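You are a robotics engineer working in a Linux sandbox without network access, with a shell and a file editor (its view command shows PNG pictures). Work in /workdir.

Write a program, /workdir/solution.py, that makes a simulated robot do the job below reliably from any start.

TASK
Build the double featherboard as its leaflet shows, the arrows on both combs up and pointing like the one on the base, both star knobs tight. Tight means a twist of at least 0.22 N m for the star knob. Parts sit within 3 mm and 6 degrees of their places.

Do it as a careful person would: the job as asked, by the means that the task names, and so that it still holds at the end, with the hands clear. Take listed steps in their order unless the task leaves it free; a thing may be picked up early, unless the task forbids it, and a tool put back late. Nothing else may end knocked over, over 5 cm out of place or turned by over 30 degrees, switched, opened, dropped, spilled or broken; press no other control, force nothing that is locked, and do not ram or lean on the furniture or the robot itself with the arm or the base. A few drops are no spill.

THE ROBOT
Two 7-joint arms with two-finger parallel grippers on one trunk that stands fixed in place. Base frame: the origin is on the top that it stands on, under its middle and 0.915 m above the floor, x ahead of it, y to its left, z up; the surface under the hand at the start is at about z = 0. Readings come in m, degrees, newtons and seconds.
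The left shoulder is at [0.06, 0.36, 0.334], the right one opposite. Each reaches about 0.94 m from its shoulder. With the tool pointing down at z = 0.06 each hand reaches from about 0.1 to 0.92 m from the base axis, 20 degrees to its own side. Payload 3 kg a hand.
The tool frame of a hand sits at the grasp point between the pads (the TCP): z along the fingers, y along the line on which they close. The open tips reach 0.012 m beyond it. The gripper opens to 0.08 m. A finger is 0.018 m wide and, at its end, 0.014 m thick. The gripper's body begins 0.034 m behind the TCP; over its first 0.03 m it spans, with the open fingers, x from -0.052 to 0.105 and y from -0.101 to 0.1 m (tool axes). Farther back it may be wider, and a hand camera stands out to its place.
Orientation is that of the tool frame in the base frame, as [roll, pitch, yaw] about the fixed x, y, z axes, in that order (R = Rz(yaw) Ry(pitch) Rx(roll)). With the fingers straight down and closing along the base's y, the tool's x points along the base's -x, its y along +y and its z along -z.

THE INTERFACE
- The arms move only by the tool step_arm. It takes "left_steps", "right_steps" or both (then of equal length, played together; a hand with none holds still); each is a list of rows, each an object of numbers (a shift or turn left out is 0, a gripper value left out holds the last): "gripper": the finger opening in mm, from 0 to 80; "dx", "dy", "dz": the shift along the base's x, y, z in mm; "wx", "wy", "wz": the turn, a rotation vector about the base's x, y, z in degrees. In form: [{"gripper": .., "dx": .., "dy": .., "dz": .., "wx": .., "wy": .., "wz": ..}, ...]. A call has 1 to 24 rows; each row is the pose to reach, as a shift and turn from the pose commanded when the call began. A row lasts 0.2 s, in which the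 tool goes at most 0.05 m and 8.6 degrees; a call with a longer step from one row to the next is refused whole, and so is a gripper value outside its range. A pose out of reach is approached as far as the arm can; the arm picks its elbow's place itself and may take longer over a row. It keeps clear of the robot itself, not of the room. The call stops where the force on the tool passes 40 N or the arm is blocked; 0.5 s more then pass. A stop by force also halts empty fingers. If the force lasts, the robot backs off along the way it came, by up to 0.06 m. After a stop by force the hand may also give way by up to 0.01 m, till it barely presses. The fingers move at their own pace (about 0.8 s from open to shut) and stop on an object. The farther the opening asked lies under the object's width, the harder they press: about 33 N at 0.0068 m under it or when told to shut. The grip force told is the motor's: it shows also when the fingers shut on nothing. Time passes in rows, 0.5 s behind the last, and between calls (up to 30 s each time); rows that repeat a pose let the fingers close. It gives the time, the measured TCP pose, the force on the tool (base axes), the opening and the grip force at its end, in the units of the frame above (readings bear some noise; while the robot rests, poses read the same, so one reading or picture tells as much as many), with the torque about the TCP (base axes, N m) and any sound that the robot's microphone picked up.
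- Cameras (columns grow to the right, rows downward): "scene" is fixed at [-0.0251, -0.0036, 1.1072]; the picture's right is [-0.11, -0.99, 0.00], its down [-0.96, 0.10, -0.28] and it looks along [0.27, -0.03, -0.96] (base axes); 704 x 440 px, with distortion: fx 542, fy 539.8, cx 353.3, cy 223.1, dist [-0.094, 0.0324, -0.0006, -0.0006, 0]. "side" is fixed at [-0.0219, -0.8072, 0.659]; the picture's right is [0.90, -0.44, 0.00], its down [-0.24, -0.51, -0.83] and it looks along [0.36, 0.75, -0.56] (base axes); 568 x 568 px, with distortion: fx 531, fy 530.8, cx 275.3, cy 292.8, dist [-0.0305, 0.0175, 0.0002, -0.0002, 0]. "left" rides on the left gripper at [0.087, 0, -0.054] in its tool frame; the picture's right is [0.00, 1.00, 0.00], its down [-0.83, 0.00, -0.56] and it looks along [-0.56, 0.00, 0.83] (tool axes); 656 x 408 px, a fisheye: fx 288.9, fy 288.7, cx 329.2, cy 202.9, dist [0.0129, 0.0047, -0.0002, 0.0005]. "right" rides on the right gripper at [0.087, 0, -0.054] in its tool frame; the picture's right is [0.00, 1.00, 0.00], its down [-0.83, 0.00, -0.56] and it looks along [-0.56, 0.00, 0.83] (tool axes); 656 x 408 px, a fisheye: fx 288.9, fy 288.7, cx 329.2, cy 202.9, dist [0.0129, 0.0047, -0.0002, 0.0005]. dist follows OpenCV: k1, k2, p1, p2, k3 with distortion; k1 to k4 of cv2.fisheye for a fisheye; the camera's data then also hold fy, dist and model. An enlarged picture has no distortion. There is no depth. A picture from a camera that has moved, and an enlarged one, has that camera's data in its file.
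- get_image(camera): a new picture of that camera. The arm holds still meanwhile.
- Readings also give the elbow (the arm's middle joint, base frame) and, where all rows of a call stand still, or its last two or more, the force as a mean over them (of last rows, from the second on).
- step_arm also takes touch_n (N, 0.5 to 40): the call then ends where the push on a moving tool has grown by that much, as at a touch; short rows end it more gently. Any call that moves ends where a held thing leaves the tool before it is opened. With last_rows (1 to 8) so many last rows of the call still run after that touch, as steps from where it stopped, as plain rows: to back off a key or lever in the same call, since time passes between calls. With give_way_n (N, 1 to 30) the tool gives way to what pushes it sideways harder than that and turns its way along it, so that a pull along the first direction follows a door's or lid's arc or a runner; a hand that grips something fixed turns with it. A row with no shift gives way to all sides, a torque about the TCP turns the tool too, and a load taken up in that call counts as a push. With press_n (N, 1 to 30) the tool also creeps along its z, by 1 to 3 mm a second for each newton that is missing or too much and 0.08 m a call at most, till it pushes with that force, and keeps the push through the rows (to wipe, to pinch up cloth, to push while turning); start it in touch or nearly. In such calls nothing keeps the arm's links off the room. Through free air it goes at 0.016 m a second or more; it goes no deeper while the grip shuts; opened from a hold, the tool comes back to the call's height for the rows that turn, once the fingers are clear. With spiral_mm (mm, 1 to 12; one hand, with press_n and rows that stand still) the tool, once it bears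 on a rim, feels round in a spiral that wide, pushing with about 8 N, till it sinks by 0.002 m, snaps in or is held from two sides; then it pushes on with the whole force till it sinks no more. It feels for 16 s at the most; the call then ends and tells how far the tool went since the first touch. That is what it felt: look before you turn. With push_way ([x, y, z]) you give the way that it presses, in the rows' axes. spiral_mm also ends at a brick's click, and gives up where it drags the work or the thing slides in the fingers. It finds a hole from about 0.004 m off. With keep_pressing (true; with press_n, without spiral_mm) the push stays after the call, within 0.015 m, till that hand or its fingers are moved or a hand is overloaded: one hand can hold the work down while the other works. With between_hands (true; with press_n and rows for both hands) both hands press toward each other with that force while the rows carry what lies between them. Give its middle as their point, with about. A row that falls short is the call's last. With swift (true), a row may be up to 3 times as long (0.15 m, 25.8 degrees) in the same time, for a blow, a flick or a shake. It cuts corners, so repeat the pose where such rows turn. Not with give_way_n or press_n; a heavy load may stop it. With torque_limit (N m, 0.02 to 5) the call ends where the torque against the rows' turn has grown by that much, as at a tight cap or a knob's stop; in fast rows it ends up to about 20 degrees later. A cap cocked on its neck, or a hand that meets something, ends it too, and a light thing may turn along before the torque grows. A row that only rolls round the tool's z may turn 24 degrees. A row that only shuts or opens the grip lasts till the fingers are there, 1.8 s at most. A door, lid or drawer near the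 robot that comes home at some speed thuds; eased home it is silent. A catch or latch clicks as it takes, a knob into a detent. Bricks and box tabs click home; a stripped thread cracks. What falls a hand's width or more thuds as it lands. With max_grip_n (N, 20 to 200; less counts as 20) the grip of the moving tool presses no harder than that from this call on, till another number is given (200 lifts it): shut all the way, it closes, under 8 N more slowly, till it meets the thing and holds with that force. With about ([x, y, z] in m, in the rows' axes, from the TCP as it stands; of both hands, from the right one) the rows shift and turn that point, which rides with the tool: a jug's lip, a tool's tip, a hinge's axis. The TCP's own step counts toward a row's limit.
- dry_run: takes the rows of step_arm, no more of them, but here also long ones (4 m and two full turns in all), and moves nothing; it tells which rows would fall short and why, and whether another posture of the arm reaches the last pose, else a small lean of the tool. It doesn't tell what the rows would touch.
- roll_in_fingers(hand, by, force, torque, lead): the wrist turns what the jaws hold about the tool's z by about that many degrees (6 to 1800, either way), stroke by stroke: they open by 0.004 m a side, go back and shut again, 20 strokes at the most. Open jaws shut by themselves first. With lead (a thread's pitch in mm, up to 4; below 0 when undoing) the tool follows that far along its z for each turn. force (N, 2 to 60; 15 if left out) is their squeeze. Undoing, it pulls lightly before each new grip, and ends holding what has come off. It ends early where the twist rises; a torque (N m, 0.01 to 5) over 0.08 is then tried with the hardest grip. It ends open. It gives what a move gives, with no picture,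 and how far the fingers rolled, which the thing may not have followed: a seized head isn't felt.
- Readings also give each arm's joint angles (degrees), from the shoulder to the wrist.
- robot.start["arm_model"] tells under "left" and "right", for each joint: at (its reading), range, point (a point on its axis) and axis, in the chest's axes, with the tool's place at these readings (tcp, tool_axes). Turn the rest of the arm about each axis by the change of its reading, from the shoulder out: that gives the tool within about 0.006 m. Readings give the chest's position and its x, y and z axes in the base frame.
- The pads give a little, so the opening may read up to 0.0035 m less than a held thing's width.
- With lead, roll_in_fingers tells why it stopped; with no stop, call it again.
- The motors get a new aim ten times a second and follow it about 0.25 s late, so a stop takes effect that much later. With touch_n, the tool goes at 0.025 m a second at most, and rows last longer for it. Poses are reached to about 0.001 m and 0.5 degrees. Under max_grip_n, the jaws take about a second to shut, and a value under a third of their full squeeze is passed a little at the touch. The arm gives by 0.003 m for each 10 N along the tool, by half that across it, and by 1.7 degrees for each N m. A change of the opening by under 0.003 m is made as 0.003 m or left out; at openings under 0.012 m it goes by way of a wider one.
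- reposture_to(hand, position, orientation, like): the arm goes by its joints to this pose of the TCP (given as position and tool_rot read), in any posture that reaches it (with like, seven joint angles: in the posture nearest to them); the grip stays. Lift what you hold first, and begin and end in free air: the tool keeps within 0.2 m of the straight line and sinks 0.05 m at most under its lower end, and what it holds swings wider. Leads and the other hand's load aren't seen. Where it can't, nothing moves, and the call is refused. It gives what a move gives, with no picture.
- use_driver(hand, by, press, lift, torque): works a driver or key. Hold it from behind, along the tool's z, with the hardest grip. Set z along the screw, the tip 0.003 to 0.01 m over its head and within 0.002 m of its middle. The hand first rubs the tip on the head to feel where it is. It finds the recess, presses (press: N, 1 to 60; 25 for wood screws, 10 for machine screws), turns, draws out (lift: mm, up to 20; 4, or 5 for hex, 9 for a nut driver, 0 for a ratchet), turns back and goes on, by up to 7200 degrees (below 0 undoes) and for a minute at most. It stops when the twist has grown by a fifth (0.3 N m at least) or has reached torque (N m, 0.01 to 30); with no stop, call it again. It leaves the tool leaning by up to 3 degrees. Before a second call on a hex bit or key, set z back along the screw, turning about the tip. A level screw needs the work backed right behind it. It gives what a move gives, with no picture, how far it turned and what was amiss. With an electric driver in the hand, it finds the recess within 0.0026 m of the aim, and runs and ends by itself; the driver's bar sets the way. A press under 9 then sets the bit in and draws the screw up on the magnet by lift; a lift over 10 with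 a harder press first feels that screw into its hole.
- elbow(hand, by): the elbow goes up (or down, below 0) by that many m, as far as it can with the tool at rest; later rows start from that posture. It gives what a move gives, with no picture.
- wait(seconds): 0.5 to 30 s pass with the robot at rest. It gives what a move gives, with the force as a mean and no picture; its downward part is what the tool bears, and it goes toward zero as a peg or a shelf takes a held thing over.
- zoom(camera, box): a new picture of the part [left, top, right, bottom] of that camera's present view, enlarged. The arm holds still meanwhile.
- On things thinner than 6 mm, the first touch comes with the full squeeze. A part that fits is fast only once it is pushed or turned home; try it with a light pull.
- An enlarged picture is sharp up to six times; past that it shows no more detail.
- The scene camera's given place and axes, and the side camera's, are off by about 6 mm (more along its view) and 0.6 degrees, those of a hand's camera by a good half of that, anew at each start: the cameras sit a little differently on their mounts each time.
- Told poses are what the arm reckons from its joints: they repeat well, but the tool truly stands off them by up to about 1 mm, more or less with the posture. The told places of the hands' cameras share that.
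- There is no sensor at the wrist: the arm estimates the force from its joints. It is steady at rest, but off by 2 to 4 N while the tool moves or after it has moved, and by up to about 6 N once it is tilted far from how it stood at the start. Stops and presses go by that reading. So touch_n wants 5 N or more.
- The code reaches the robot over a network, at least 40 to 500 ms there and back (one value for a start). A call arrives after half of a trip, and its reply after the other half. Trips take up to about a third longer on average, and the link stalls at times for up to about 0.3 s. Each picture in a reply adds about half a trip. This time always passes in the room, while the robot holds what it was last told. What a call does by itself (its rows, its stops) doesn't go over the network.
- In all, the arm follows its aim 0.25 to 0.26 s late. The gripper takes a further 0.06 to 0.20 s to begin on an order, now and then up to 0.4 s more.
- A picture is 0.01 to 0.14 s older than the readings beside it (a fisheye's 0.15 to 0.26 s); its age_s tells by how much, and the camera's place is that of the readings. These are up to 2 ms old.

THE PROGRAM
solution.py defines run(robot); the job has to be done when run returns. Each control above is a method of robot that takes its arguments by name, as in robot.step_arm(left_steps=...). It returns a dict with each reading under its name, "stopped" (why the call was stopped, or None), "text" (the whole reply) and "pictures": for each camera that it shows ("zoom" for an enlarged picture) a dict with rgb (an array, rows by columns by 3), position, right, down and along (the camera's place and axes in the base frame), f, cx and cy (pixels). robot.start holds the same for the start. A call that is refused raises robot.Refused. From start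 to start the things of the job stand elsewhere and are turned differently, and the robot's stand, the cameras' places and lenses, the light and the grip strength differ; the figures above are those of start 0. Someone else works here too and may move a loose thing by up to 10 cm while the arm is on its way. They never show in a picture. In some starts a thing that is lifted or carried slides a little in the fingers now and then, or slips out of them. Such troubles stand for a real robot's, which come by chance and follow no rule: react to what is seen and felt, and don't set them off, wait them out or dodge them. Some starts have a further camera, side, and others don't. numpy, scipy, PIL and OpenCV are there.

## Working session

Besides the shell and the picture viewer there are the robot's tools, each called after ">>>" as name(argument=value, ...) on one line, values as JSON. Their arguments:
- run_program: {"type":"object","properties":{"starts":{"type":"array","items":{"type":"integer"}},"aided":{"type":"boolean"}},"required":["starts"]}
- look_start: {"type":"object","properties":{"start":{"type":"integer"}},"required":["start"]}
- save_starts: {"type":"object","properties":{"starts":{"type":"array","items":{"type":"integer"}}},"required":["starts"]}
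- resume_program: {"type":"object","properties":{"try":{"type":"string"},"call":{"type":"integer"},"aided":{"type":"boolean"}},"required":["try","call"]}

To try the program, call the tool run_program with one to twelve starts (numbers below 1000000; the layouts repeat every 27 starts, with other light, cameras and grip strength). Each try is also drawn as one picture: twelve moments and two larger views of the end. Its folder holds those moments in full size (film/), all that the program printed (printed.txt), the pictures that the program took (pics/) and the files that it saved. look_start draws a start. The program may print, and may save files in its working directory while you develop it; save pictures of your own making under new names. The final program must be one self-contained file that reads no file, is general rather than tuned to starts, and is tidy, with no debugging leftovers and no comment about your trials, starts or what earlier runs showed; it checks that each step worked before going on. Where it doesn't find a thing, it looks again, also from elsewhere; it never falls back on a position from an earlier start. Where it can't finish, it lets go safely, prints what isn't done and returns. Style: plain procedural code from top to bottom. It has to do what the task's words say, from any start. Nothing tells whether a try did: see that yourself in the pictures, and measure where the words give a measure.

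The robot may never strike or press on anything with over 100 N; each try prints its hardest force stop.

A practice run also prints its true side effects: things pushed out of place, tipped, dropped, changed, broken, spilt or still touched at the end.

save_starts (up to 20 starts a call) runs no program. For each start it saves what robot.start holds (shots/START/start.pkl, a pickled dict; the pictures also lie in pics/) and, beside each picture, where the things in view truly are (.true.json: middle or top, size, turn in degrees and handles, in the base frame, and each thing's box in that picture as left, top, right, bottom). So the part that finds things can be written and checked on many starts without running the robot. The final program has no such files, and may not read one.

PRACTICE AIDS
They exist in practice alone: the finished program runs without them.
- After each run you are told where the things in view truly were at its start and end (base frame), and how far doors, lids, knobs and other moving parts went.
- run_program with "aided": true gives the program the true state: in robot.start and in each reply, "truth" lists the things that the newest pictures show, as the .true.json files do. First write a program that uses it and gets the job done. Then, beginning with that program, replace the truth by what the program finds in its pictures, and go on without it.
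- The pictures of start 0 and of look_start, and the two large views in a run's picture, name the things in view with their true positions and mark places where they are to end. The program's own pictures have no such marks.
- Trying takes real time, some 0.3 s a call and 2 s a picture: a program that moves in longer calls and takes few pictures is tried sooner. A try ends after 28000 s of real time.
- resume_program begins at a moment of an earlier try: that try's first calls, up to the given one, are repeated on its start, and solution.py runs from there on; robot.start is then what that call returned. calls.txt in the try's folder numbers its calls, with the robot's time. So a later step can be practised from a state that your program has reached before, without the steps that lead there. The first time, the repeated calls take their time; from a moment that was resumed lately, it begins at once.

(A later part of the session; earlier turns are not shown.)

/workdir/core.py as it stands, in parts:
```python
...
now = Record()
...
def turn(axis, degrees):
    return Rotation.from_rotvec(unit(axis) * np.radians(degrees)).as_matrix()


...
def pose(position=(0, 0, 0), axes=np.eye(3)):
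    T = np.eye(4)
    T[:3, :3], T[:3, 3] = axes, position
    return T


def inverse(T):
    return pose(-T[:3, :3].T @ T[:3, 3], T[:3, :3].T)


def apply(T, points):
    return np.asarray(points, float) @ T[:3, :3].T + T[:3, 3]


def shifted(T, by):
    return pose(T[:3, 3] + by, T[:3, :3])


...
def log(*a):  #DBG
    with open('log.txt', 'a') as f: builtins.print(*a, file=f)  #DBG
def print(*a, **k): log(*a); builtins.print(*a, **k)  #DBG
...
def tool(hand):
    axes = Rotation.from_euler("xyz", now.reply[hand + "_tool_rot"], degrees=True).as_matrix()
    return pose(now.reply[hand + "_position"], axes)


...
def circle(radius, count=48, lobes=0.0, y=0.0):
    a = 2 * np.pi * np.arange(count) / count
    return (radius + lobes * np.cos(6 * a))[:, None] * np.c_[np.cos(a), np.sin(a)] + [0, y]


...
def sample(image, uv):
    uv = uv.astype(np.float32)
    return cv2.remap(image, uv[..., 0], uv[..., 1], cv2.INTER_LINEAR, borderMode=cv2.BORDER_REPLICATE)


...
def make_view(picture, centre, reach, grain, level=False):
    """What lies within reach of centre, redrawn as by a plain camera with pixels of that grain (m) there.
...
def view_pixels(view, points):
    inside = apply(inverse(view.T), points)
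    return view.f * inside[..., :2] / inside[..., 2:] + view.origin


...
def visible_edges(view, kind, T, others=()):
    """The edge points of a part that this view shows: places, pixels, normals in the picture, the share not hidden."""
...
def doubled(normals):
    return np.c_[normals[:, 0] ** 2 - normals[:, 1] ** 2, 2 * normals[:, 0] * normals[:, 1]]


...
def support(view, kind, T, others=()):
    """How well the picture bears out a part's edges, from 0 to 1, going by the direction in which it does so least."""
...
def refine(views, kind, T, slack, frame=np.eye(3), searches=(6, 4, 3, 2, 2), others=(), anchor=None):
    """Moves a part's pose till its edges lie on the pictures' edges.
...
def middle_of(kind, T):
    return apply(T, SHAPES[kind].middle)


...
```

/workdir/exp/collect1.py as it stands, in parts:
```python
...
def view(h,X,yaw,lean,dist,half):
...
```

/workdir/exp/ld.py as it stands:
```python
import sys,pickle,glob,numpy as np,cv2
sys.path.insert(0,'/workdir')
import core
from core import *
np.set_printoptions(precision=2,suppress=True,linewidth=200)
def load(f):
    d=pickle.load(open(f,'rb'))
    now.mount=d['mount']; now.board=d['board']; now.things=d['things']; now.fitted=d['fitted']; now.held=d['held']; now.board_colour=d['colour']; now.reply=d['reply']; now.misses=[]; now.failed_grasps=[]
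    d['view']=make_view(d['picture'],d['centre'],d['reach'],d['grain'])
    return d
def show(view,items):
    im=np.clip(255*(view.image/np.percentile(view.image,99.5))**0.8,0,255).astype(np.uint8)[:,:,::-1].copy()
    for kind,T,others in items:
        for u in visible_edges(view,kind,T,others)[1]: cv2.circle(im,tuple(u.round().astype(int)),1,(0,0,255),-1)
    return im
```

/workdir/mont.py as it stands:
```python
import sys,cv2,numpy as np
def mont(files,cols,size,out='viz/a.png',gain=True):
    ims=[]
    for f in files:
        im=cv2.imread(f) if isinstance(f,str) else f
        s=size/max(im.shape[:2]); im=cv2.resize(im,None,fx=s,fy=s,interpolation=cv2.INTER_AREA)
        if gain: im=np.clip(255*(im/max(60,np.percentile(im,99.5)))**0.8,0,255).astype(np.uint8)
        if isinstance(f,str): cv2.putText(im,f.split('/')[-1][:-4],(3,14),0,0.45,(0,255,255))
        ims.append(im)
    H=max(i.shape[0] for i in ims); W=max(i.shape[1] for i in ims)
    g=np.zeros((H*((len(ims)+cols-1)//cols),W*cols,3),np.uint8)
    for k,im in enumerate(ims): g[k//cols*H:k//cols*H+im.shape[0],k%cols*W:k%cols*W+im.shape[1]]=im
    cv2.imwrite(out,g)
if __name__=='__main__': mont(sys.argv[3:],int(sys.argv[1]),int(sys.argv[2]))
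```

```bash
cd /workdir; cat > exp/combstat.py <<'E'
import glob,re,sys,os
def nums(s): return [float(x) for x in re.findall(r'-?\d+\.?\d*(?:e-?\d+)?',s)]
for d in sorted(glob.glob('/workdir/runs/0[2-9]*')):
    if int(os.path.basename(d)[:3])<int(sys.argv[1]): continue
    f=d+'/log.txt' if os.path.exists(d+'/log.txt') else d+'/printed.txt'
    if not os.path.exists(f): continue
    out=[];last=None
    for l in open(f):
        m=re.match(r'\[\d+\] centre \[(.*?)\] (.*)',l)
        if m: last=nums(m[1])
        m=re.match(r'\[\d+\] inspect (\w+) (lower|upper) comb ([\d.]+) (\w+) off \[(.*?)\] tilt ([\d.]+) yaw (.*)',l)
        if m and last: out.append(f"{m[2][0]}{m[1][0]} c{last[0]:+.1f} i{nums(m[5])[0]:+.1f} t{float(m[6]):.0f}{'' if m[4]=='True' else '!'}"); last=None
        m=re.match(r'\[\d+\] watch ([\d.]+) \[(.*?)\]',l)
        if m: out.append(f"w{nums(m[2])[0]:+.1f}")
    print(os.path.basename(d),' | '.join(out))
E
python3 exp/combstat.py 30; awk -F'[][]' '$2>=225 && $2<=292' runs/038_start144/log.txt | cut -c1-260; python3 mont.py 4 400 $(ls runs/038_start144/v*_2[5-8]?_*.jpg)
```

```text
030_start81 
030_start83 lr c+0.1 i+0.1 t11
030_start88 
030_start96 lr c+0.3 i-1.0 t0 | ur c+0.6 i-0.6 t18
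031_start82 lr c+0.5 i+0.5 t10 | ur c-0.9 i+0.1 t15 | w+0.9 | w+0.6 | w+1.2
031_start89 lr c+0.2 i+0.1 t11 | ur c-1.3 i+0.5 t4 | w-0.3 | w-0.4 | w-0.4
031_start91 ll c-0.5 i-0.2 t14 | ur c-1.5 i-0.1 t16 | w+0.1 | w+0.1 | w+0.9
031_start98 lr c+0.2 i+0.3 t10 | ur c-0.4 i+0.8 t13 | w+1.2 | w+1.1 | w+0.1
032_start81 ll c-0.6 i-0.8 t0 | ur c+1.8 i+2.2 t7
032_start83 ll c+0.8 i+0.8 t9 | ur c+1.8 i+2.4 t6 | w-1.7 | w-1.9 | w-1.8
032_start89 lr c+0.1 i-0.0 t11 | ul c+1.4 i+2.4 t5 | w-0.9 | w-1.1 | w-1.0
033_start103 lr c+0.6 i+0.4 t10 | ur c-0.8 i+0.1 t15 | w+0.2 | w+0.2 | w+0.1
033_start104 lr c+0.4 i+0.4 t10 | ur c-0.8 i+0.3 t15 | w+1.9 | w-1.0 | w-1.1 | w-1.1
033_start92 lr c-0.2 i-0.7 t14 | ur c-0.9 i+0.2 t15 | w-0.5 | w-0.4 | w-0.7
033_start94 lr c-0.4 i-0.4 t12 | ur c-1.1 i-0.1 t15 | w+1.8 | w+1.5 | w+1.8
033_start97 lr c+0.2 i+0.2 t11 | ur c-1.0 i-0.3 t16 | w+0.5 | w+0.4 | w+0.4
034_start59 lr c-0.1 i+0.3 t12 | ur c+1.2 i-0.7 t9 | w+1.3 | w-1.2 | w-1.1 | w-1.3
034_start61 lr c+0.2 i+0.0 t0 | ur c+2.2 i+0.5 t4 | w+2.5 | w-0.9 | w-1.1 | w-1.1
034_start63 lr c+0.4 i+0.8 t9 | ur c+1.5 i-0.5 t8 | w+1.1 | w-0.6 | w-0.5 | w-0.6
034_start66 lr c+0.4 i+0.2 t11 | ur c+0.9 i-1.1 t11 | w+0.9 | w-1.4 | w-1.6 | w-1.6
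035_start68 lr c-0.6 i-0.8 t0 | ul c-0.1 i+0.1 t15 | w-0.9 | w-1.0 | w-1.1
035_start69 lr c+1.1 i-0.1 t11 | ul c-1.4 i-0.4 t17 | w+0.4 | w+0.4 | w+0.4
035_start72 lr c+0.2 i+0.4 t11 | ur c-1.2 i-0.3 t16 | w+0.7
035_start73 lr c-0.3 i-0.1 t13 | ur c-0.8 i+0.5 t14 | w-0.1 | w-0.1 | w-0.3
035_start81 ll c-0.4 i+0.0 t12 | ul c-1.1 i-0.1 t16 | w-0.5 | w-0.5 | w-0.5
036_start113 lr c+0.3 i+0.7 t10 | ur c-0.9 i-0.2 t16 | w-1.1 | w-0.9 | w-1.0
036_start115 lr c-0.4 i-0.6 t0 | ur c-0.7 i+0.4 t15 | w+0.9 | w+0.9 | w+0.8
036_start117 lr c-0.4 i-0.4 t12 | ul c-1.5 i-0.3 t17 | w-0.4 | w-0.3 | w-0.4
036_start120 lr c+0.6 i+0.3 t10 | ur c-0.9 i-0.0 t16 | w-1.0 | w-1.0 | w-0.9
036_start128 lr c+0.2 i+0.8 t9 | ur c-0.6 i+0.4 t14 | w+0.6
036_start129 lr c-0.3 i+0.1 t12 | ul c-0.1 i-0.2 t16 | w+0.5 | w+0.5 | w+0.4
036_start132 lr c-0.3 i-0.3 t12 | ur c-1.0 i-0.3 t17 | w+0.5 | w+0.7 | w+0.5
036_start134 lr c-0.1 i-0.2 t12 | ur c-1.2 i-0.1 t16 | w+0.6 | w+0.8 | w+0.8
038_start135 lr c-0.5 i-0.6 t0 | ur c-0.9 i-0.2 t16 | w-1.7 | w-1.9 | w-1.8
038_start136 lr c+0.6 i+0.4 t10 | ur c-1.0 i+0.0 t15 | w+1.2 | w+1.1 | w+1.2
038_start137 lr c+0.4 i+0.3 t10 | ur c-0.4 i+0.5 t14 | w+1.2 | w+1.1 | w+1.1
038_start138 lr c-0.3 i-0.0 t12 | ur c-0.8 i+0.3 t14 | w+1.8 | w-1.0 | w-0.9 | w-1.1
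038_start139 lr c-0.1 i-0.2 t12 | ul c-0.4 i+0.6 t14 | w+0.9 | w+0.8 | w+0.8
038_start140 lr c-0.4 i-0.1 t13 | ur c-1.0 i+0.1 t15 | w+0.2 | w+0.2 | w+0.2
038_start141 lr c+0.2 i+0.3 t10 | ur c-0.7 i+0.3 t14 | w-0.8 | w-0.6 | w-0.7
038_start142 lr c-0.6 i-2.3 t0 | ur c-1.4 i-0.2 t17 | w+1.4 | w+1.0 | w+1.0
038_start143 lr c-0.2 i-0.0 t12 | ur c-0.7 i+0.2 t15 | w-1.0 | w-1.0 | w-1.0
038_start144 lr c+0.1 i+0.5 t10 | ul c-1.0 i-0.8 t20 | w+0.6 | w+0.5 | w+0.5
038_start145 ll c-0.1 i-0.1 t12 | ur c-1.0 i+0.0 t16 | w-1.1 | w-1.2 | w-1.3
038_start155 lr c+0.4 i+0.7 t10 | ul c-1.5 i-0.4 t18 | w+0.6 | w+0.9 | w+0.6
[235] held right comb 0.64 0.64 shift [ 0.2 -0.3  1.2] turn [ 0.0283 -0.1447  0.0621]
[243] grasp left comb True opening 0.0554 off [-0.3989 -0.0714 -0.3112]
[256] base left 0.47 at [0.26   0.1015 0.0115] moved [1.  1.4 0.1] yaw 0.8
[256] held left comb 0.19 0.32 shift [-1.1 -0.   3.4] turn [-0.1  1.1  0.2]
[256] fitting left yaw 0 drop 0.0 cost -16
[264] over the stud [-0.7 -0.7  5.1]
[266] lowered [-1.2 -1.1 76.5] stopped in row 9 (left hand): the force on the tool changed by as much as was asked; the commanded pose now lies on the row's line, as far along as the tool got
[267] SPIRAL {} [-1.2 -0.2 76.5] [] [-3.9, 1.6, 9.2]
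[268] SPIRAL {} [-1.1 -0.2 76.5] [] [-4.2, 2.1, 9.4]
[278] SPIRAL {'spiral_mm': 3} [ 0.3 -4.  45.1] ['the left tool went since the first touch: [-0.0001, -0.0009, -0.0308]'] [-0.8, -2.0, 0.1]
[278] seated [ 0.3 -4.  45.1] goal 0.05 None
[279] base left 0.00 at [0.2597 0.1025 0.0122] moved [-0.2  1.   0.7] yaw 0.2
[279] base left 0.00 at [0.255  0.097  0.0117] moved [-4.9 -4.5  0.2] yaw 1.2
[279] base left 0.00 at [0.2559 0.0985 0.0121] moved [-4.1 -3.   0.6] yaw 5.0
[279] held left comb 0.11 0.24 shift [-0.4  0.2 -3.6] turn [ 0.7  7.7 -0.7]
[279] centre [ 0.3 -4.  45.1] 1.5538581082925749
[286] base left 0.00 at [0.2587 0.0963 0.0125] moved [-1.2 -5.2  1. ] yaw 0.3
[286] base left 0.00 at [0.2542 0.0965 0.0119] moved [-5.8 -5.   0.4] yaw 1.3
[286] base left 0.00 at [0.2548 0.0915 0.0122] moved [ -5.1 -10.1   0.7] yaw 5.7
[286] held left comb 0.10 0.30 shift [ 4.1  0.3 -6. ] turn [ 0.7  7.5 -0.3]
[286] centre [-1.  -3.9 44.4] -0.053065282770959676
[292] STOP step_arm stopped in row 2 (left hand): the arm was blocked (arm near the robot's body); the commanded pose is now the measured one
```

View /workdir/viz/a.png

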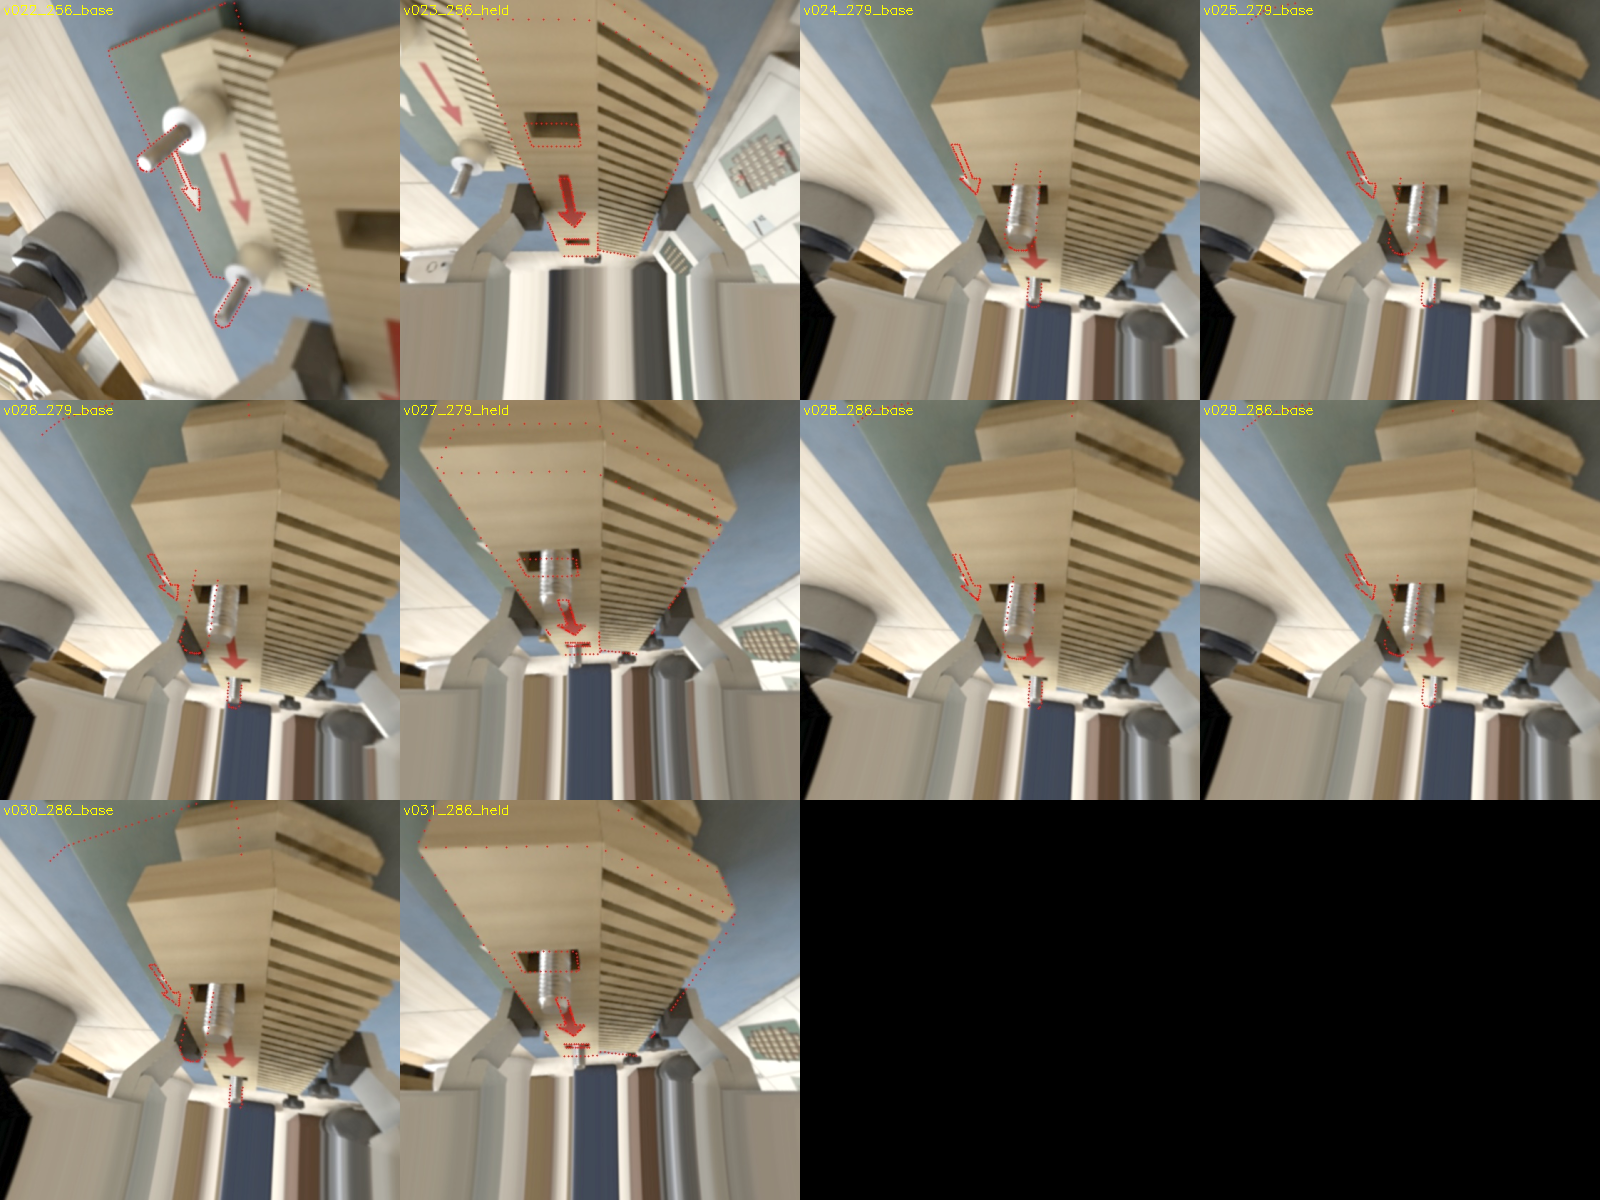

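```bash
cd /workdir; cat src/d_see.py
```

```text
# ---------------------------------------------------------------- pictures

def camera_pose(picture):
    """Where the camera truly is: the told place, mended by what is known of its mount."""
    u, _, vt = np.linalg.svd(np.array([picture["right"], picture["down"], picture["along"]], float).T)
    return pose(picture["position"], u @ vt) @ now.mount[picture["camera"]]


def through_lens(picture, points):
    """Pixels of points given in the camera's frame."""
    x, y, z = np.moveaxis(points, -1, 0)
    if picture.get("model") == "fisheye":
        k, r = picture["dist"], np.hypot(x, y) + 1e-12
        t = np.arctan2(r, z)
        scale = t * (1 + k[0] * t ** 2 + k[1] * t ** 4 + k[2] * t ** 6 + k[3] * t ** 8) / r
        a, b = x * scale, y * scale
    else:
        a, b = x / np.maximum(z, 1e-6), y / np.maximum(z, 1e-6)
        if "dist" in picture:
            k1, k2, p1, p2, k3 = picture["dist"]
            r2 = np.minimum(a * a + b * b, 2.0)
            scale = 1 + k1 * r2 + k2 * r2 ** 2 + k3 * r2 ** 3
            a, b = a * scale + 2 * p1 * a * b + p2 * (r2 + 2 * a * a), b * scale + p1 * (r2 + 2 * b * b) + 2 * p2 * a * b
    return np.stack([picture["f"] * a + picture["cx"], picture.get("fy", picture["f"]) * b + picture["cy"]], -1)


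def pixels(picture, points):
    return through_lens(picture, apply(inverse(camera_pose(picture)), points))


def sample(image, uv):
    uv = uv.astype(np.float32)
    return cv2.remap(image, uv[..., 0], uv[..., 1], cv2.INTER_LINEAR, borderMode=cv2.BORDER_REPLICATE)


def in_picture(picture, uv, border=3):
    height, width = picture["rgb"].shape[:2]
    inside = ((uv > border) & (uv < np.array([width, height]) - border - 1)).all(-1)
    if picture.get("model") == "fisheye":
        inside &= np.hypot(uv[..., 0] - picture["cx"], uv[..., 1] - picture["cy"]) < 1.08 * picture["f"]
    return inside


def make_view(picture, centre, reach, grain, level=False):
    """What lies within reach of centre, redrawn as by a plain camera with pixels of that grain (m) there.

    That camera is aimed at centre; for a level view it looks straight down, so that the scale is the same all over.
    """
    C = camera_pose(picture)
    z = -UP if level else unit(centre - C[:3, 3])
    x = unit(np.cross(-np.eye(3)[0] if level else C[:3, 1], z))
    aim = np.array([x, np.cross(z, x), z]).T
    target, half = (centre - C[:3, 3]) @ aim / grain, int(reach / grain)
    across = np.arange(-half, half + 1.0)
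    rays = np.stack(np.broadcast_arrays(across[None], across[:, None], 0.0), -1) + target
    uv = through_lens(picture, rays @ aim.T @ C[:3, :3])
    stretch = np.linalg.norm(uv[half, half + 1] - uv[half, half])
    image = cv2.GaussianBlur(picture["rgb"].astype(np.float32), (0, 0), max(0.6, 0.8 * stretch))
    image, valid = sample(image, uv), in_picture(picture, uv)
    dx, dy = (cv2.Sobel(image, -1, *d, scale=1 / 8) for d in ((1, 0), (0, 1)))
    energy = (dx * dx + dy * dy).sum(-1)
    noise = np.sqrt(np.percentile(energy[valid], 40)) + 0.05 if valid.any() else 1.0
    field = np.stack([(dx * dx - dy * dy).sum(-1), 2 * (dx * dy).sum(-1)], -1) / (energy + (4 * noise) ** 2)[..., None]
    field = (field * valid[..., None]).astype(np.float32)
    return Record(picture=picture, T=pose(C[:3, 3], aim), f=target[2], origin=half - target[:2], half=half,
                                 grain=grain, image=image, valid=valid, free=valid.copy(), noise=noise, field=field,
                                 soft=cv2.GaussianBlur(field, (0, 0), 0.8))


def view_pixels(view, points):
    inside = apply(inverse(view.T), points)
    return view.f * inside[..., :2] / inside[..., 2:] + view.origin


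def view_rays(view, uv):
    return np.concatenate([uv - view.origin, np.full_like(uv[..., :1], view.f)], -1) @ view.T[:3, :3].T


def on_plane(view, uv, point, normal=UP):
    """Where the rays of these pixels meet the plane through that point."""
    rays = view_rays(view, np.asarray(uv, float))
    return view.T[:3, 3] + rays * ((point - view.T[:3, 3]) @ normal) / (rays @ normal)[..., None]


# ---------------------------------------------------------------- fitting shapes to pictures

def behind_blocks(points, eye, blocks, grow):
    """Which points have a block between themselves and the eye."""
    if not len(blocks):
        return np.zeros(len(points), bool)
    T, half = (np.array(column) for column in zip(*blocks))
    start, half = (points - T[:, None, :3, 3]) @ T[:, :3, :3], half[:, None] + grow
    way = (eye - points) @ T[:, :3, :3] + 1e-12
    near, far = (-half - start) / way, (half - start) / way
    enter, leave = np.minimum(near, far).max(-1), np.maximum(near, far).min(-1)
    return ((enter < leave) & (leave > 0) & (enter < 1)).any(0)


def behind_shape(points, eye, kind, T, grow):
    """Which points are hidden by a part at pose T."""
    form = SHAPES[kind]
    points, eye = apply(inverse(T), points), apply(inverse(T), eye)
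    hidden = behind_blocks(points, eye, form.slabs, grow)
    way = eye - points + 1e-12
    for y, radius, lobes, z0, z1 in form.rounds:
        ends = np.sort((np.array([z0 - grow, z1 + grow]) - points[:, 2:]) / way[:, 2:], 1)
        nearest = -((points[:, :2] - [0, y]) * way[:, :2]).sum(1) / (way[:, :2] ** 2).sum(1)
        span = (radius + lobes) / np.linalg.norm(way[:, :2], axis=1)
        enter = np.maximum(np.maximum(ends[:, 0], 0), nearest - span)
        leave = np.minimum(ends[:, 1], nearest + span)
        on_way = points[:, None, :2] - [0, y] + np.linspace(enter, leave, 9).T[..., None] * way[:, None, :2]
        rim = radius + grow + lobes * np.cos(6 * np.arctan2(on_way[..., 1], on_way[..., 0]))
        hidden |= (enter < leave) & (np.linalg.norm(on_way, axis=-1) < rim).any(1)
    return hidden


def in_view(view, uv):
    at = np.clip(uv.round().astype(int), 0, 2 * view.half)
    return (np.abs(uv - view.half) < view.half - 3).all(1) & view.valid[at[:, 1], at[:, 0]]


def uncovered(view, points, kind, T, others):
    """Which of these points on a part are hidden neither by the hands nor by other parts."""
    eye = view.T[:3, 3]
    clear = ~behind_blocks(points, eye, in_the_way(view.picture["hiders"], eye, T, kind), 0.0)
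    for thing in others:
        if in_the_way(blocks_of([thing]), eye, T, kind):
            clear &= ~behind_shape(points, eye, thing.kind, thing.T, -0.0002)
    return clear


def visible_edges(view, kind, T, others=()):
    """The edge points of a part that this view shows: places, pixels, normals in the picture, the share not hidden."""
    edges, eye = SHAPES[kind].edges, view.T[:3, 3]
    towards = apply(inverse(T), eye) - edges[:, :3]
    front_1, front_2 = (towards * edges[:, 6:9]).sum(1) > 0, (towards * edges[:, 9:12]).sum(1) > 0
    rows = np.flatnonzero((front_1 != front_2) | (front_1 & (edges[:, 12] > 0)))
    points = apply(T, edges[rows, :3])
    uv = view_pixels(view, points)
    along = view_pixels(view, points + 1e-4 * edges[rows, 3:6] @ T[:3, :3].T) - uv
    shown = in_view(view, uv) & (np.linalg.norm(along, axis=1) > 0.3e-4 / view.grain)
    shown = np.flatnonzero(shown & ~behind_shape(points, eye, kind, T, -0.0004))
    shown = shown[np.unique(uv[shown].round().astype(int) // 3 @ [1, 9999], return_index=True)[1]]
    for part in riders(kind, T):
        shown = shown[~behind_shape(points[shown], eye, part.kind, part.T, 0.0005)]
    whole, shown = len(shown), shown[uncovered(view, points[shown], kind, T, others)]
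    return points[shown], uv[shown], unit(along[shown][:, ::-1] * [1, -1]), len(shown) / max(whole, 1)


def in_the_way(blocks, eye, T, kind):
    """Those of the blocks that may stand between the eye and a part."""
    middle = middle_of(kind, T)
    return blocks if behind_blocks(middle[None], eye, blocks, SHAPES[kind].radius)[0] else []


def doubled(normals):
    return np.c_[normals[:, 0] ** 2 - normals[:, 1] ** 2, 2 * normals[:, 0] * normals[:, 1]]


def edge_offsets(view, kind, T, search, others=()):
    """For each visible edge point: its place, the way across it, how far off the picture's edge is, a weight."""
    points, uv, normals, share = visible_edges(view, kind, T, others)
    if len(points) < 6:
        return np.zeros((0, 3)), np.zeros((0, 3)), np.zeros(0), np.zeros(0), 0.0
    steps = np.arange(-search - 2, search + 2.1, 0.5)
    lines = uv[:, None] + steps[None, :, None] * normals[:, None]
    beside = (normals[:, ::-1] * [1, -1])[:, None]
    strips = [sample(view.image, lines + k * beside) for k in (-1.5, 0, 1.5)]
    profile = sum(strips) / 3
    across = np.linalg.norm(profile[:, 2:] - profile[:, :-2], axis=-1)
    lengthwise = np.linalg.norm(strips[2] - strips[0], axis=-1)[:, 1:-1] / 3
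    steps = steps[1:-1]
    peak = (across[:, 1:-1] >= across[:, :-2]) & (across[:, 1:-1] > across[:, 2:])
    quality = across ** 2 / (across ** 2 + 9 * lengthwise ** 2 + (3 * view.noise) ** 2 + (0.012 * profile[:, 1:-1, 1]) ** 2)
    merit = (quality * across ** 0.3 * np.exp(-(steps / search) ** 2))[:, 1:-1] * peak
    i, k = np.arange(len(points)), merit.argmax(1) + 1
    before, top, after = across[i, k - 1], across[i, k], across[i, k + 1]
    offset = steps[k] + 0.25 * np.clip((after - before) / np.maximum(2 * top - before - after, 1e-6), -1, 1)
    depth = (points - view.T[:3, 3]) @ view.T[:3, 2]
    way = np.c_[normals, -((uv - view.origin) * normals).sum(1) / view.f] @ view.T[:3, :3].T
    return points, way, offset * depth / view.f, quality[i, k] * peak.any(1), share


def support(view, kind, T, others=()):
    """How well the picture bears out a part's edges, from 0 to 1, going by the direction in which it does so least."""
    points, ways, offsets, weights, share = edge_offsets(view, kind, T, 2.0, others)
    if len(offsets) < 20:
        return 0.0
    compass, borne = view.T[:3, :2] @ circle(1, 12).T, weights * np.exp(-(offsets / (1.3 * view.grain)) ** 2)
    directions = unit(ways @ compass) ** 2
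    least = (borne @ directions / directions.sum(0)).min()
    if kind == "spacer":
        # Any corner in the picture bears out half of its boxy outline, so each half has to do its share.
        halves = (points - points.mean(0)) @ compass > 0
        least = min(least, 1.4 * (borne @ halves / halves.sum(0)).min())
    return least * min(1.0, share / 0.35, len(offsets) / (70 if kind in LARGE else 20))


def edge_equations(view, kind, T, search, others):
    points, way, offsets, weights, _ = edge_offsets(view, kind, T, search, others)
    weights = weights / (1 + (offsets / (0.35 * search * view.grain)) ** 2) ** 2 / (2 * view.grain) ** 2
    return points, way, offsets, weights


def refine(views, kind, T, slack, frame=np.eye(3), searches=(6, 4, 3, 2, 2), others=(), anchor=None):
    """Moves a part's pose till its edges lie on the pictures' edges.

    slack says how far it may stray from the anchor pose: three shifts (mm), three turns (degrees), in the frame's axes.
    """
    anchor = T if anchor is None else anchor
    stiffness = np.diag(np.r_[np.array(slack[:3]) / 1000, np.radians(slack[3:])] ** -2.0)
    for search in searches:
        middle = middle_of(kind, T)
        strayed = np.r_[(middle - middle_of(kind, anchor)) @ frame,
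                        Rotation.from_matrix(T[:3, :3] @ anchor[:3, :3].T).as_rotvec() @ frame]
        H, b = stiffness.copy(), -stiffness @ strayed
        for view in views:
            points, way, offsets, weights = edge_equations(view, kind, T, search, others)
            J = np.c_[way @ frame, np.cross(points - middle, way) @ frame]
            H, b = H + J.T @ (J * weights[:, None]), b + J.T @ (weights * offsets)
        step = np.linalg.solve(H, b)
        T = pose(middle) @ nudge(np.r_[frame @ step[:3], frame @ step[3:]]) @ pose(-middle) @ T
    return T


def middle_of(kind, T):
    return apply(T, SHAPES[kind].middle)


def slide_match(view, kind, T, within, others=(), normal=UP, landmarks=()):
    """Slides a part's outline over the view, together with those of the landmarks that are fitted on it.

    Returns the best match and the pose, moved in a plane, that gives it.
    """
    _, uv, normals, share = visible_edges(view, kind, T, others)
    if len(uv) < 15 or share < 0.2:
        return 0.0, T
    for part in landmarks:
        _, more_uv, more_normals, _ = visible_edges(view, part.kind, T @ part.T, others)
        uv, normals = np.vstack([uv, more_uv]), np.vstack([normals, more_normals])
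    span = int(within / view.grain)
    at = uv.round().astype(int)
    low = at.min(0)
    stencil = np.zeros((*(at.max(0) - low + 1)[::-1], 2), np.float32)
    np.add.at(stencil, (at[:, 1] - low[1], at[:, 0] - low[0]), doubled(normals) / len(uv))
    corner = np.maximum(low - span, 0)
    region = view.soft[corner[1]:low[1] + stencil.shape[0] + span, corner[0]:low[0] + stencil.shape[1] + span]
    _, best, _, where = cv2.minMaxLoc(cv2.matchTemplate(region, stencil, cv2.TM_CCORR))
    middle = middle_of(kind, T)
    found = on_plane(view, view_pixels(view, middle) + corner + where - low, middle, normal)
    return best * min(1.0, share / 0.5), shifted(T, found - middle)
```

```bash
cd /workdir/exp; export OMP_NUM_THREADS=1 OPENBLAS_NUM_THREADS=1; grep -hE "\] held " ../runs/03[3-8]*/log.txt ../runs/03[0-3]*/printed.txt 2>/dev/null | awk '{k=$4; m=$6; n[k]++; if ($5<0.55) low[k]++; if (m<0.45) bad[k]++} END {for (k in n) print k, n[k], low[k], bad[k]}'; cat > h1.py <<'E'
from ld import *
import time,os
def slid_poses(view, kind, T, frame, count=6):
    """exhaustive"""
    shifts=np.array(list(itertools.product(np.arange(-0.016,0.0161,0.001),[0],np.arange(-0.012,0.0121,0.001))))@frame[:3,:3].T
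    out=[]
    step=1.5 if kind=='comb' else 5
    for a in np.arange(-45,45.1,step):
        G=frame@pose(axes=turn([0,1,0],a))@inverse(frame)@T
        points,uv,normals,share=visible_edges(view,kind,G)
        if len(uv)<15: continue
        m=(sample(view.soft,view_pixels(view,points+shifts[:,None]))*doubled(normals)).sum(-1).mean(1)*min(1,share/0.5)
        out.append((m.max(),a,shifted(G,shifts[m.argmax()])))
    return sorted(out,key=lambda o:-o[0])[:count]
if __name__=='__main__':
  files=sorted(glob.glob('/workdir/runs/03[0-8]*/*_held.pkl'))
  for f in files[int(sys.argv[1])::2]:
    d=load(f); kind,T,_=d['items'][0]; view=d['view']; hand=d['picture']['camera']
    m=support(view,kind,T)
    if m>0.5: continue
    at=tool(hand); E=at@now.held[hand].T
    t=time.time()
    coarse=make_view(d['picture'],d['centre'],d['reach']+0.01,0.0007 if kind=='comb' else 0.0004)
    c=slid_poses(coarse,kind,E,at)
    fits=[refine([view],kind,G,[2,0.5,2,1,6,2],at[:3,:3],searches=(12,8,5,3,2,2)) for _,a,G in c]
    ms=[support(view,kind,G) for G in fits]; k=int(np.argmax(ms)); G=fits[k]
    print(f[14:-9],hand[0],kind,f'{m:.2f} -> {ms[k]:.2f} rank {k}','d',1000*(middle_of(kind,G)-middle_of(kind,T))@at[:3,:3],'rot',Rotation.from_matrix(G[:3,:3]@T[:3,:3].T).as_rotvec(degrees=True)@at[:3,:3],f'{time.time()-t:.1f}s','***' if ms[k]>m+0.08 else '',flush=True)
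E
python3 h1.py 0 > h1a.txt & python3 h1.py 1 > h1b.txt; wait; cat h1a.txt h1b.txt | sort | wc -l;  cat h1a.txt h1b.txt | sort | awk '$7<0.42 || /\*\*\*/' | cut -c1-150
```

```text
spacer 87 5 
washer 73 7 4
comb 220 54 7
knob 84 81 16
130
031_start82/v021_210 r comb 0.46 -> 0.65 rank 0 d [1.73 0.04 0.25] rot [-0.19  2.23 -0.11] 1.2s ***
031_start98/v024_247 l comb 0.19 -> 0.43 rank 0 d [12.28 -0.05  1.79] rot [-0.11  0.48 -0.15] 0.9s ***
031_start98/v026_265 r comb 0.27 -> 0.70 rank 0 d [-10.86  -0.13   0.16] rot [-0.08  0.86 -0.18] 1.1s ***
032_start89/v064_628 l washer 0.32 -> 0.68 rank 1 d [ -7.31   0.09 -12.51] rot [ 0.41 29.89 -0.25] 0.2s ***
033_start97/v059_669 r knob 0.35 -> 0.47 rank 0 d [ 0.17 -0.02 -0.31] rot [-0.47  1.32  0.  ] 0.4s ***
034_start63/v019_221 l comb 0.29 -> 0.50 rank 2 d [10.08 -0.05 -0.23] rot [-0.13 -0.41 -0.08] 1.0s ***
035_start68/v046_615 r comb 0.43 -> 0.68 rank 0 d [ 1.9  -0.01  0.49] rot [-0.06  1.84 -0.03] 0.9s ***
035_start73/v054_648 r washer 0.39 -> 0.69 rank 0 d [ -5.85   0.09 -12.07] rot [ 0.59 29.65 -0.29] 0.3s ***
036_start120/v019_239 l comb 0.37 -> 0.45 rank 1 d [ 0.86  0.04 -0.22] rot [-0.18 -0.19 -0.06] 0.9s ***
038_start144/v023_256 l comb 0.33 -> 0.59 rank 0 d [ 4.    0.2  -0.98] rot [ 0.15 -0.91 -0.15] 1.1s ***
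```

```bash
cd /workdir/exp; export OMP_NUM_THREADS=1 OPENBLAS_NUM_THREADS=1; cat h1a.txt h1b.txt | sort | awk '$6<0.42' | cut -c1-130; cat > h2.py <<'E'
from h1 import *
ims=[]
for g in sys.argv[1:]:
    f=glob.glob(f'/workdir/runs/{g}*_held.pkl')[0]
    d=load(f); kind,T,_=d['items'][0]; view=d['view']; hand=d['picture']['camera']
    at=tool(hand); E=at@now.held[hand].T
    coarse=make_view(d['picture'],d['centre'],d['reach']+0.01,0.0007 if kind=='comb' else 0.0004)
    c=slid_poses(coarse,kind,E,at)
    fits=[refine([view],kind,G,[2,0.5,2,1,6,2],at[:3,:3],searches=(12,8,5,3,2,2)) for _,a,G in c]
    G=max(fits,key=lambda G:support(view,kind,G))
    im=show(view,[(kind,T,())])
    for u in visible_edges(view,kind,G)[1]: cv2.circle(im,tuple(u.round().astype(int)),1,(0,255,0),-1)
    im=cv2.resize(im,(450,450)); cv2.putText(im,g,(3,14),0,0.45,(0,255,255)); ims.append(im)
    print(g,'middle in tool',1000*apply(inverse(at),middle_of(kind,G)),'was',1000*apply(inverse(at),middle_of(kind,E)))
while len(ims)%3: ims.append(ims[0]*0)
cv2.imwrite('/workdir/viz/a.png',np.vstack([np.hstack(ims[i:i+3]) for i in range(0,len(ims),3)]))
E
python3 h2.py 032_start89/v064 035_start73/v054 038_start137/v0*_372 038_start137/v0*_376 031_start98/v024 038_start144/v023
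```

```text
030_start96/v039_604 r comb 0.31 -> 0.32 rank 1 d [0.01 0.07 0.31] rot [-0.07  0.07  0.03] 1.2s 
030_start96/v041_619 r comb 0.35 -> 0.34 rank 0 d [0.04 0.01 0.03] rot [-0.05  0.07 -0.01] 1.2s 
031_start82/v019_191 l comb 0.50 -> 0.15 rank 2 d [-3.79 -1.57  0.59] rot [ 0.04 -7.4   0.44] 1.1s 
031_start82/v038_332 r knob 0.23 -> 0.22 rank 0 d [-2.36 -0.15  1.5 ] rot [-0.64  7.65 -0.47] 0.4s 
031_start82/v048_557 r knob 0.40 -> 0.39 rank 0 d [-0.03 -0.01  0.02] rot [-0.01 -0.01 -0.04] 0.4s 
031_start91/v047_545 r knob 0.25 -> 0.25 rank 0 d [-0.01 -0.    0.  ] rot [-0.   -0.03 -0.02] 0.6s 
031_start91/v050_607 r knob 0.45 -> 0.29 rank 0 d [0.64 0.18 0.51] rot [-0.51 -0.29 -0.99] 0.5s 
031_start91/v054_656 r knob 0.42 -> 0.40 rank 3 d [-0.12  0.03  0.03] rot [0.09 0.22 0.13] 0.4s 
031_start98/v063_697 l knob 0.36 -> 0.35 rank 0 d [ 0.02  0.02 -0.01] rot [-0.01  0.    0.01] 0.4s 
032_start83/v107_1412 r knob 0.40 -> 0.40 rank 0 d [-0.01  0.    0.  ] rot [-0.01 -0.   -0.01] 0.4s 
032_start83/v122_1727 r knob 0.41 -> 0.41 rank 0 d [ 0.01 -0.01 -0.  ] rot [ 0.01  0.01 -0.05] 0.4s 
033_start103/v053_758 r knob 0.38 -> 0.26 rank 3 d [-5.2   0.18  1.49] rot [-0.1  -8.69 -0.07] 0.5s 
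033_start103/v057_917 r knob 0.29 -> 0.36 rank 1 d [ 0.35  0.08 -0.15] rot [-0.18  0.87 -0.42] 0.5s 
033_start104/v062_831 l comb 0.39 -> 0.39 rank 0 d [-0.01  0.   -0.  ] rot [ 0.02 -0.02 -0.01] 1.3s 
033_start94/v019_206 l comb 0.38 -> 0.38 rank 0 d [-0.03  0.    0.  ] rot [ 0.05  0.   -0.02] 1.0s 
033_start94/v052_622 l knob 0.41 -> 0.41 rank 0 d [-0.05 -0.01  0.03] rot [ 0.01 -0.02 -0.02] 0.4s 
033_start97/v043_392 l knob 0.32 -> 0.34 rank 0 d [ 0.12 -0.01 -0.24] rot [-0.3   0.12  0.76] 0.4s 
034_start59/v052_762 l comb 0.40 -> 0.40 rank 2 d [-0.02  0.    0.02] rot [ 0.14 -0.07 -0.04] 1.2s 
034_start61/v046_438 l knob 0.44 -> 0.40 rank 0 d [-0.8  -0.05  0.45] rot [-0.01 -0.36 -0.07] 0.5s 
034_start61/v063_734 l comb 0.31 -> 0.31 rank 0 d [ 0.02 -0.02  0.02] rot [-0.    0.05  0.03] 1.1s 
034_start63/v057_635 r comb 0.27 -> 0.27 rank 0 d [ 0.01  0.01 -0.01] rot [-0.02 -0.01  0.01] 1.3s 
034_start66/v056_632 l comb 0.29 -> 0.33 rank 0 d [-0.05 -0.01  0.41] rot [0.19 0.94 0.17] 0.8s 
034_start66/v058_636 l comb 0.26 -> 0.32 rank 1 d [-0.06  0.03 -0.05] rot [-0.11  0.7   0.22] 1.2s 
035_start68/v081_1124 l knob 0.46 -> 0.24 rank 0 d [ 5.59 -0.64 -2.98] rot [-0.28  1.1  -0.19] 0.3s 
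035_start69/v045_554 l comb 0.26 -> 0.29 rank 0 d [-16.32  -2.71 -10.61] rot [ 0.43 31.14  0.76] 0.9s 
035_start69/v046_571 l comb 0.26 -> 0.33 rank 0 d [-10.22   0.53   5.73] rot [-0.62  3.3  -0.08] 0.9s 
035_start81/v070_732 l knob 0.41 -> 0.41 rank 0 d [-0.06 -0.    0.03] rot [-0.03 -0.   -0.03] 0.4s 
035_start81/v087_1031 r knob 0.39 -> 0.39 rank 0 d [ 0.01  0.   -0.01] rot [0.03 0.   0.09] 0.3s 
036_start113/v038_356 r knob 0.37 -> 0.38 rank 0 d [-0.07 -0.01  0.04] rot [ 0.   -0.03 -0.01] 0.4s 
036_start113/v048_565 r knob 0.34 -> 0.36 rank 0 d [-0.16  0.02  0.09] rot [-0.02 -0.06 -0.01] 0.4s 
036_start115/v054_646 r knob 0.34 -> 0.36 rank 0 d [-1.36 -0.07  0.71] rot [-0.24 -0.31 -0.24] 0.4s 
036_start128/v033_359 l washer 0.32 -> 0.39 rank 2 d [-11.88  -0.71  -8.67] rot [ 0.52 29.89 -0.42] 0.2s 
036_start128/v064_841 r knob 0.49 -> 0.41 rank 0 d [-0.58 -0.09  0.31] rot [ 0.05 -0.79 -0.24] 0.5s 
036_start132/v035_386 l washer 0.23 -> 0.19 rank 2 d [ 5.61 -0.43 10.12] rot [ -0.24 -28.07   0.15] 0.2s 
036_start134/v055_610 l knob 0.38 -> 0.40 rank 2 d [ 0.02  0.02 -0.1 ] rot [0.07 0.73 0.16] 0.4s 
038_start136/v040_392 r knob 0.44 -> 0.41 rank 0 d [-0.13  0.03  0.17] rot [ 0.07 -1.06  0.17] 0.5s 
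038_start137/v061_769 r knob 0.37 -> 0.37 rank 0 d [-0.41  0.    0.22] rot [ 0.01 -0.17  0.06] 0.5s 
038_start138/v059_647 l comb 0.40 -> 0.41 rank 0 d [-0.01  0.   -0.  ] rot [ 0.02  0.01 -0.  ] 1.1s 
038_start138/v066_722 r knob 0.38 -> 0.37 rank 0 d [-0.26  0.01  0.26] rot [ 0.01  0.14 -0.03] 0.6s 
038_start140/v031_392 l washer 0.30 -> 0.33 rank 4 d [-12.21  -0.24  -9.93] rot [ 0.45 25.48 -0.42] 0.2s 
038_start142/v049_638 r knob 0.31 -> 0.31 rank 0 d [-0.03 -0.    0.02] rot [ 0.   -0.02 -0.01] 0.4s 
038_start143/v045_460 r knob 0.37 -> 0.37 rank 0 d [-0.02 -0.01  0.02] rot [-0.03 -0.01 -0.06] 0.4s 
038_start143/v055_679 r knob 0.41 -> 0.41 rank 0 d [-0.02  0.    0.01] rot [-0.01 -0.01 -0.02] 0.4s 
038_start143/v057_707 r knob 0.40 -> 0.41 rank 0 d [-0.55 -0.05  0.31] rot [ 0.19 -0.01  0.04] 0.4s 
038_start144/v027_279 l comb 0.25 -> 0.21 rank 3 d [ 5.43  0.03 -0.86] rot [0.18 0.99 0.7 ] 1.1s 
038_start144/v031_286 l comb 0.31 -> 0.35 rank 1 d [ 0.44  0.06 -0.17] rot [0.58 0.06 0.1 ] 1.2s 
038_start145/v051_642 r knob 0.37 -> 0.37 rank 3 d [-0.02 -0.    0.  ] rot [ 0.02 -0.09  0.01] 0.7s 
038_start155/v038_375 l knob 0.38 -> 0.40 rank 0 d [ 0.09  0.04 -0.06] rot [0.03 0.01 0.12] 0.5s 
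032_start89/v064 middle in tool [-8.43  0.   -2.07] was [-0.04  0.   11.98]
035_start73/v054 middle in tool [-10.45  -0.01  -0.16] was [ 0.16 -0.   11.4 ]
038_start137/v0*_372 middle in tool [-13.11   0.     2.62] was [-0.66  0.    6.51]
038_start137/v0*_376 middle in tool [-18.45   0.23   6.91] was [-11.37   0.22  -0.01]
031_start98/v024 middle in tool [11.41 -0.7  11.41] was [ 0.17 -0.    8.77]
038_start144/v023 middle in tool [ 2.54  0.15 11.07] was [-0.4   0.    8.69]
```

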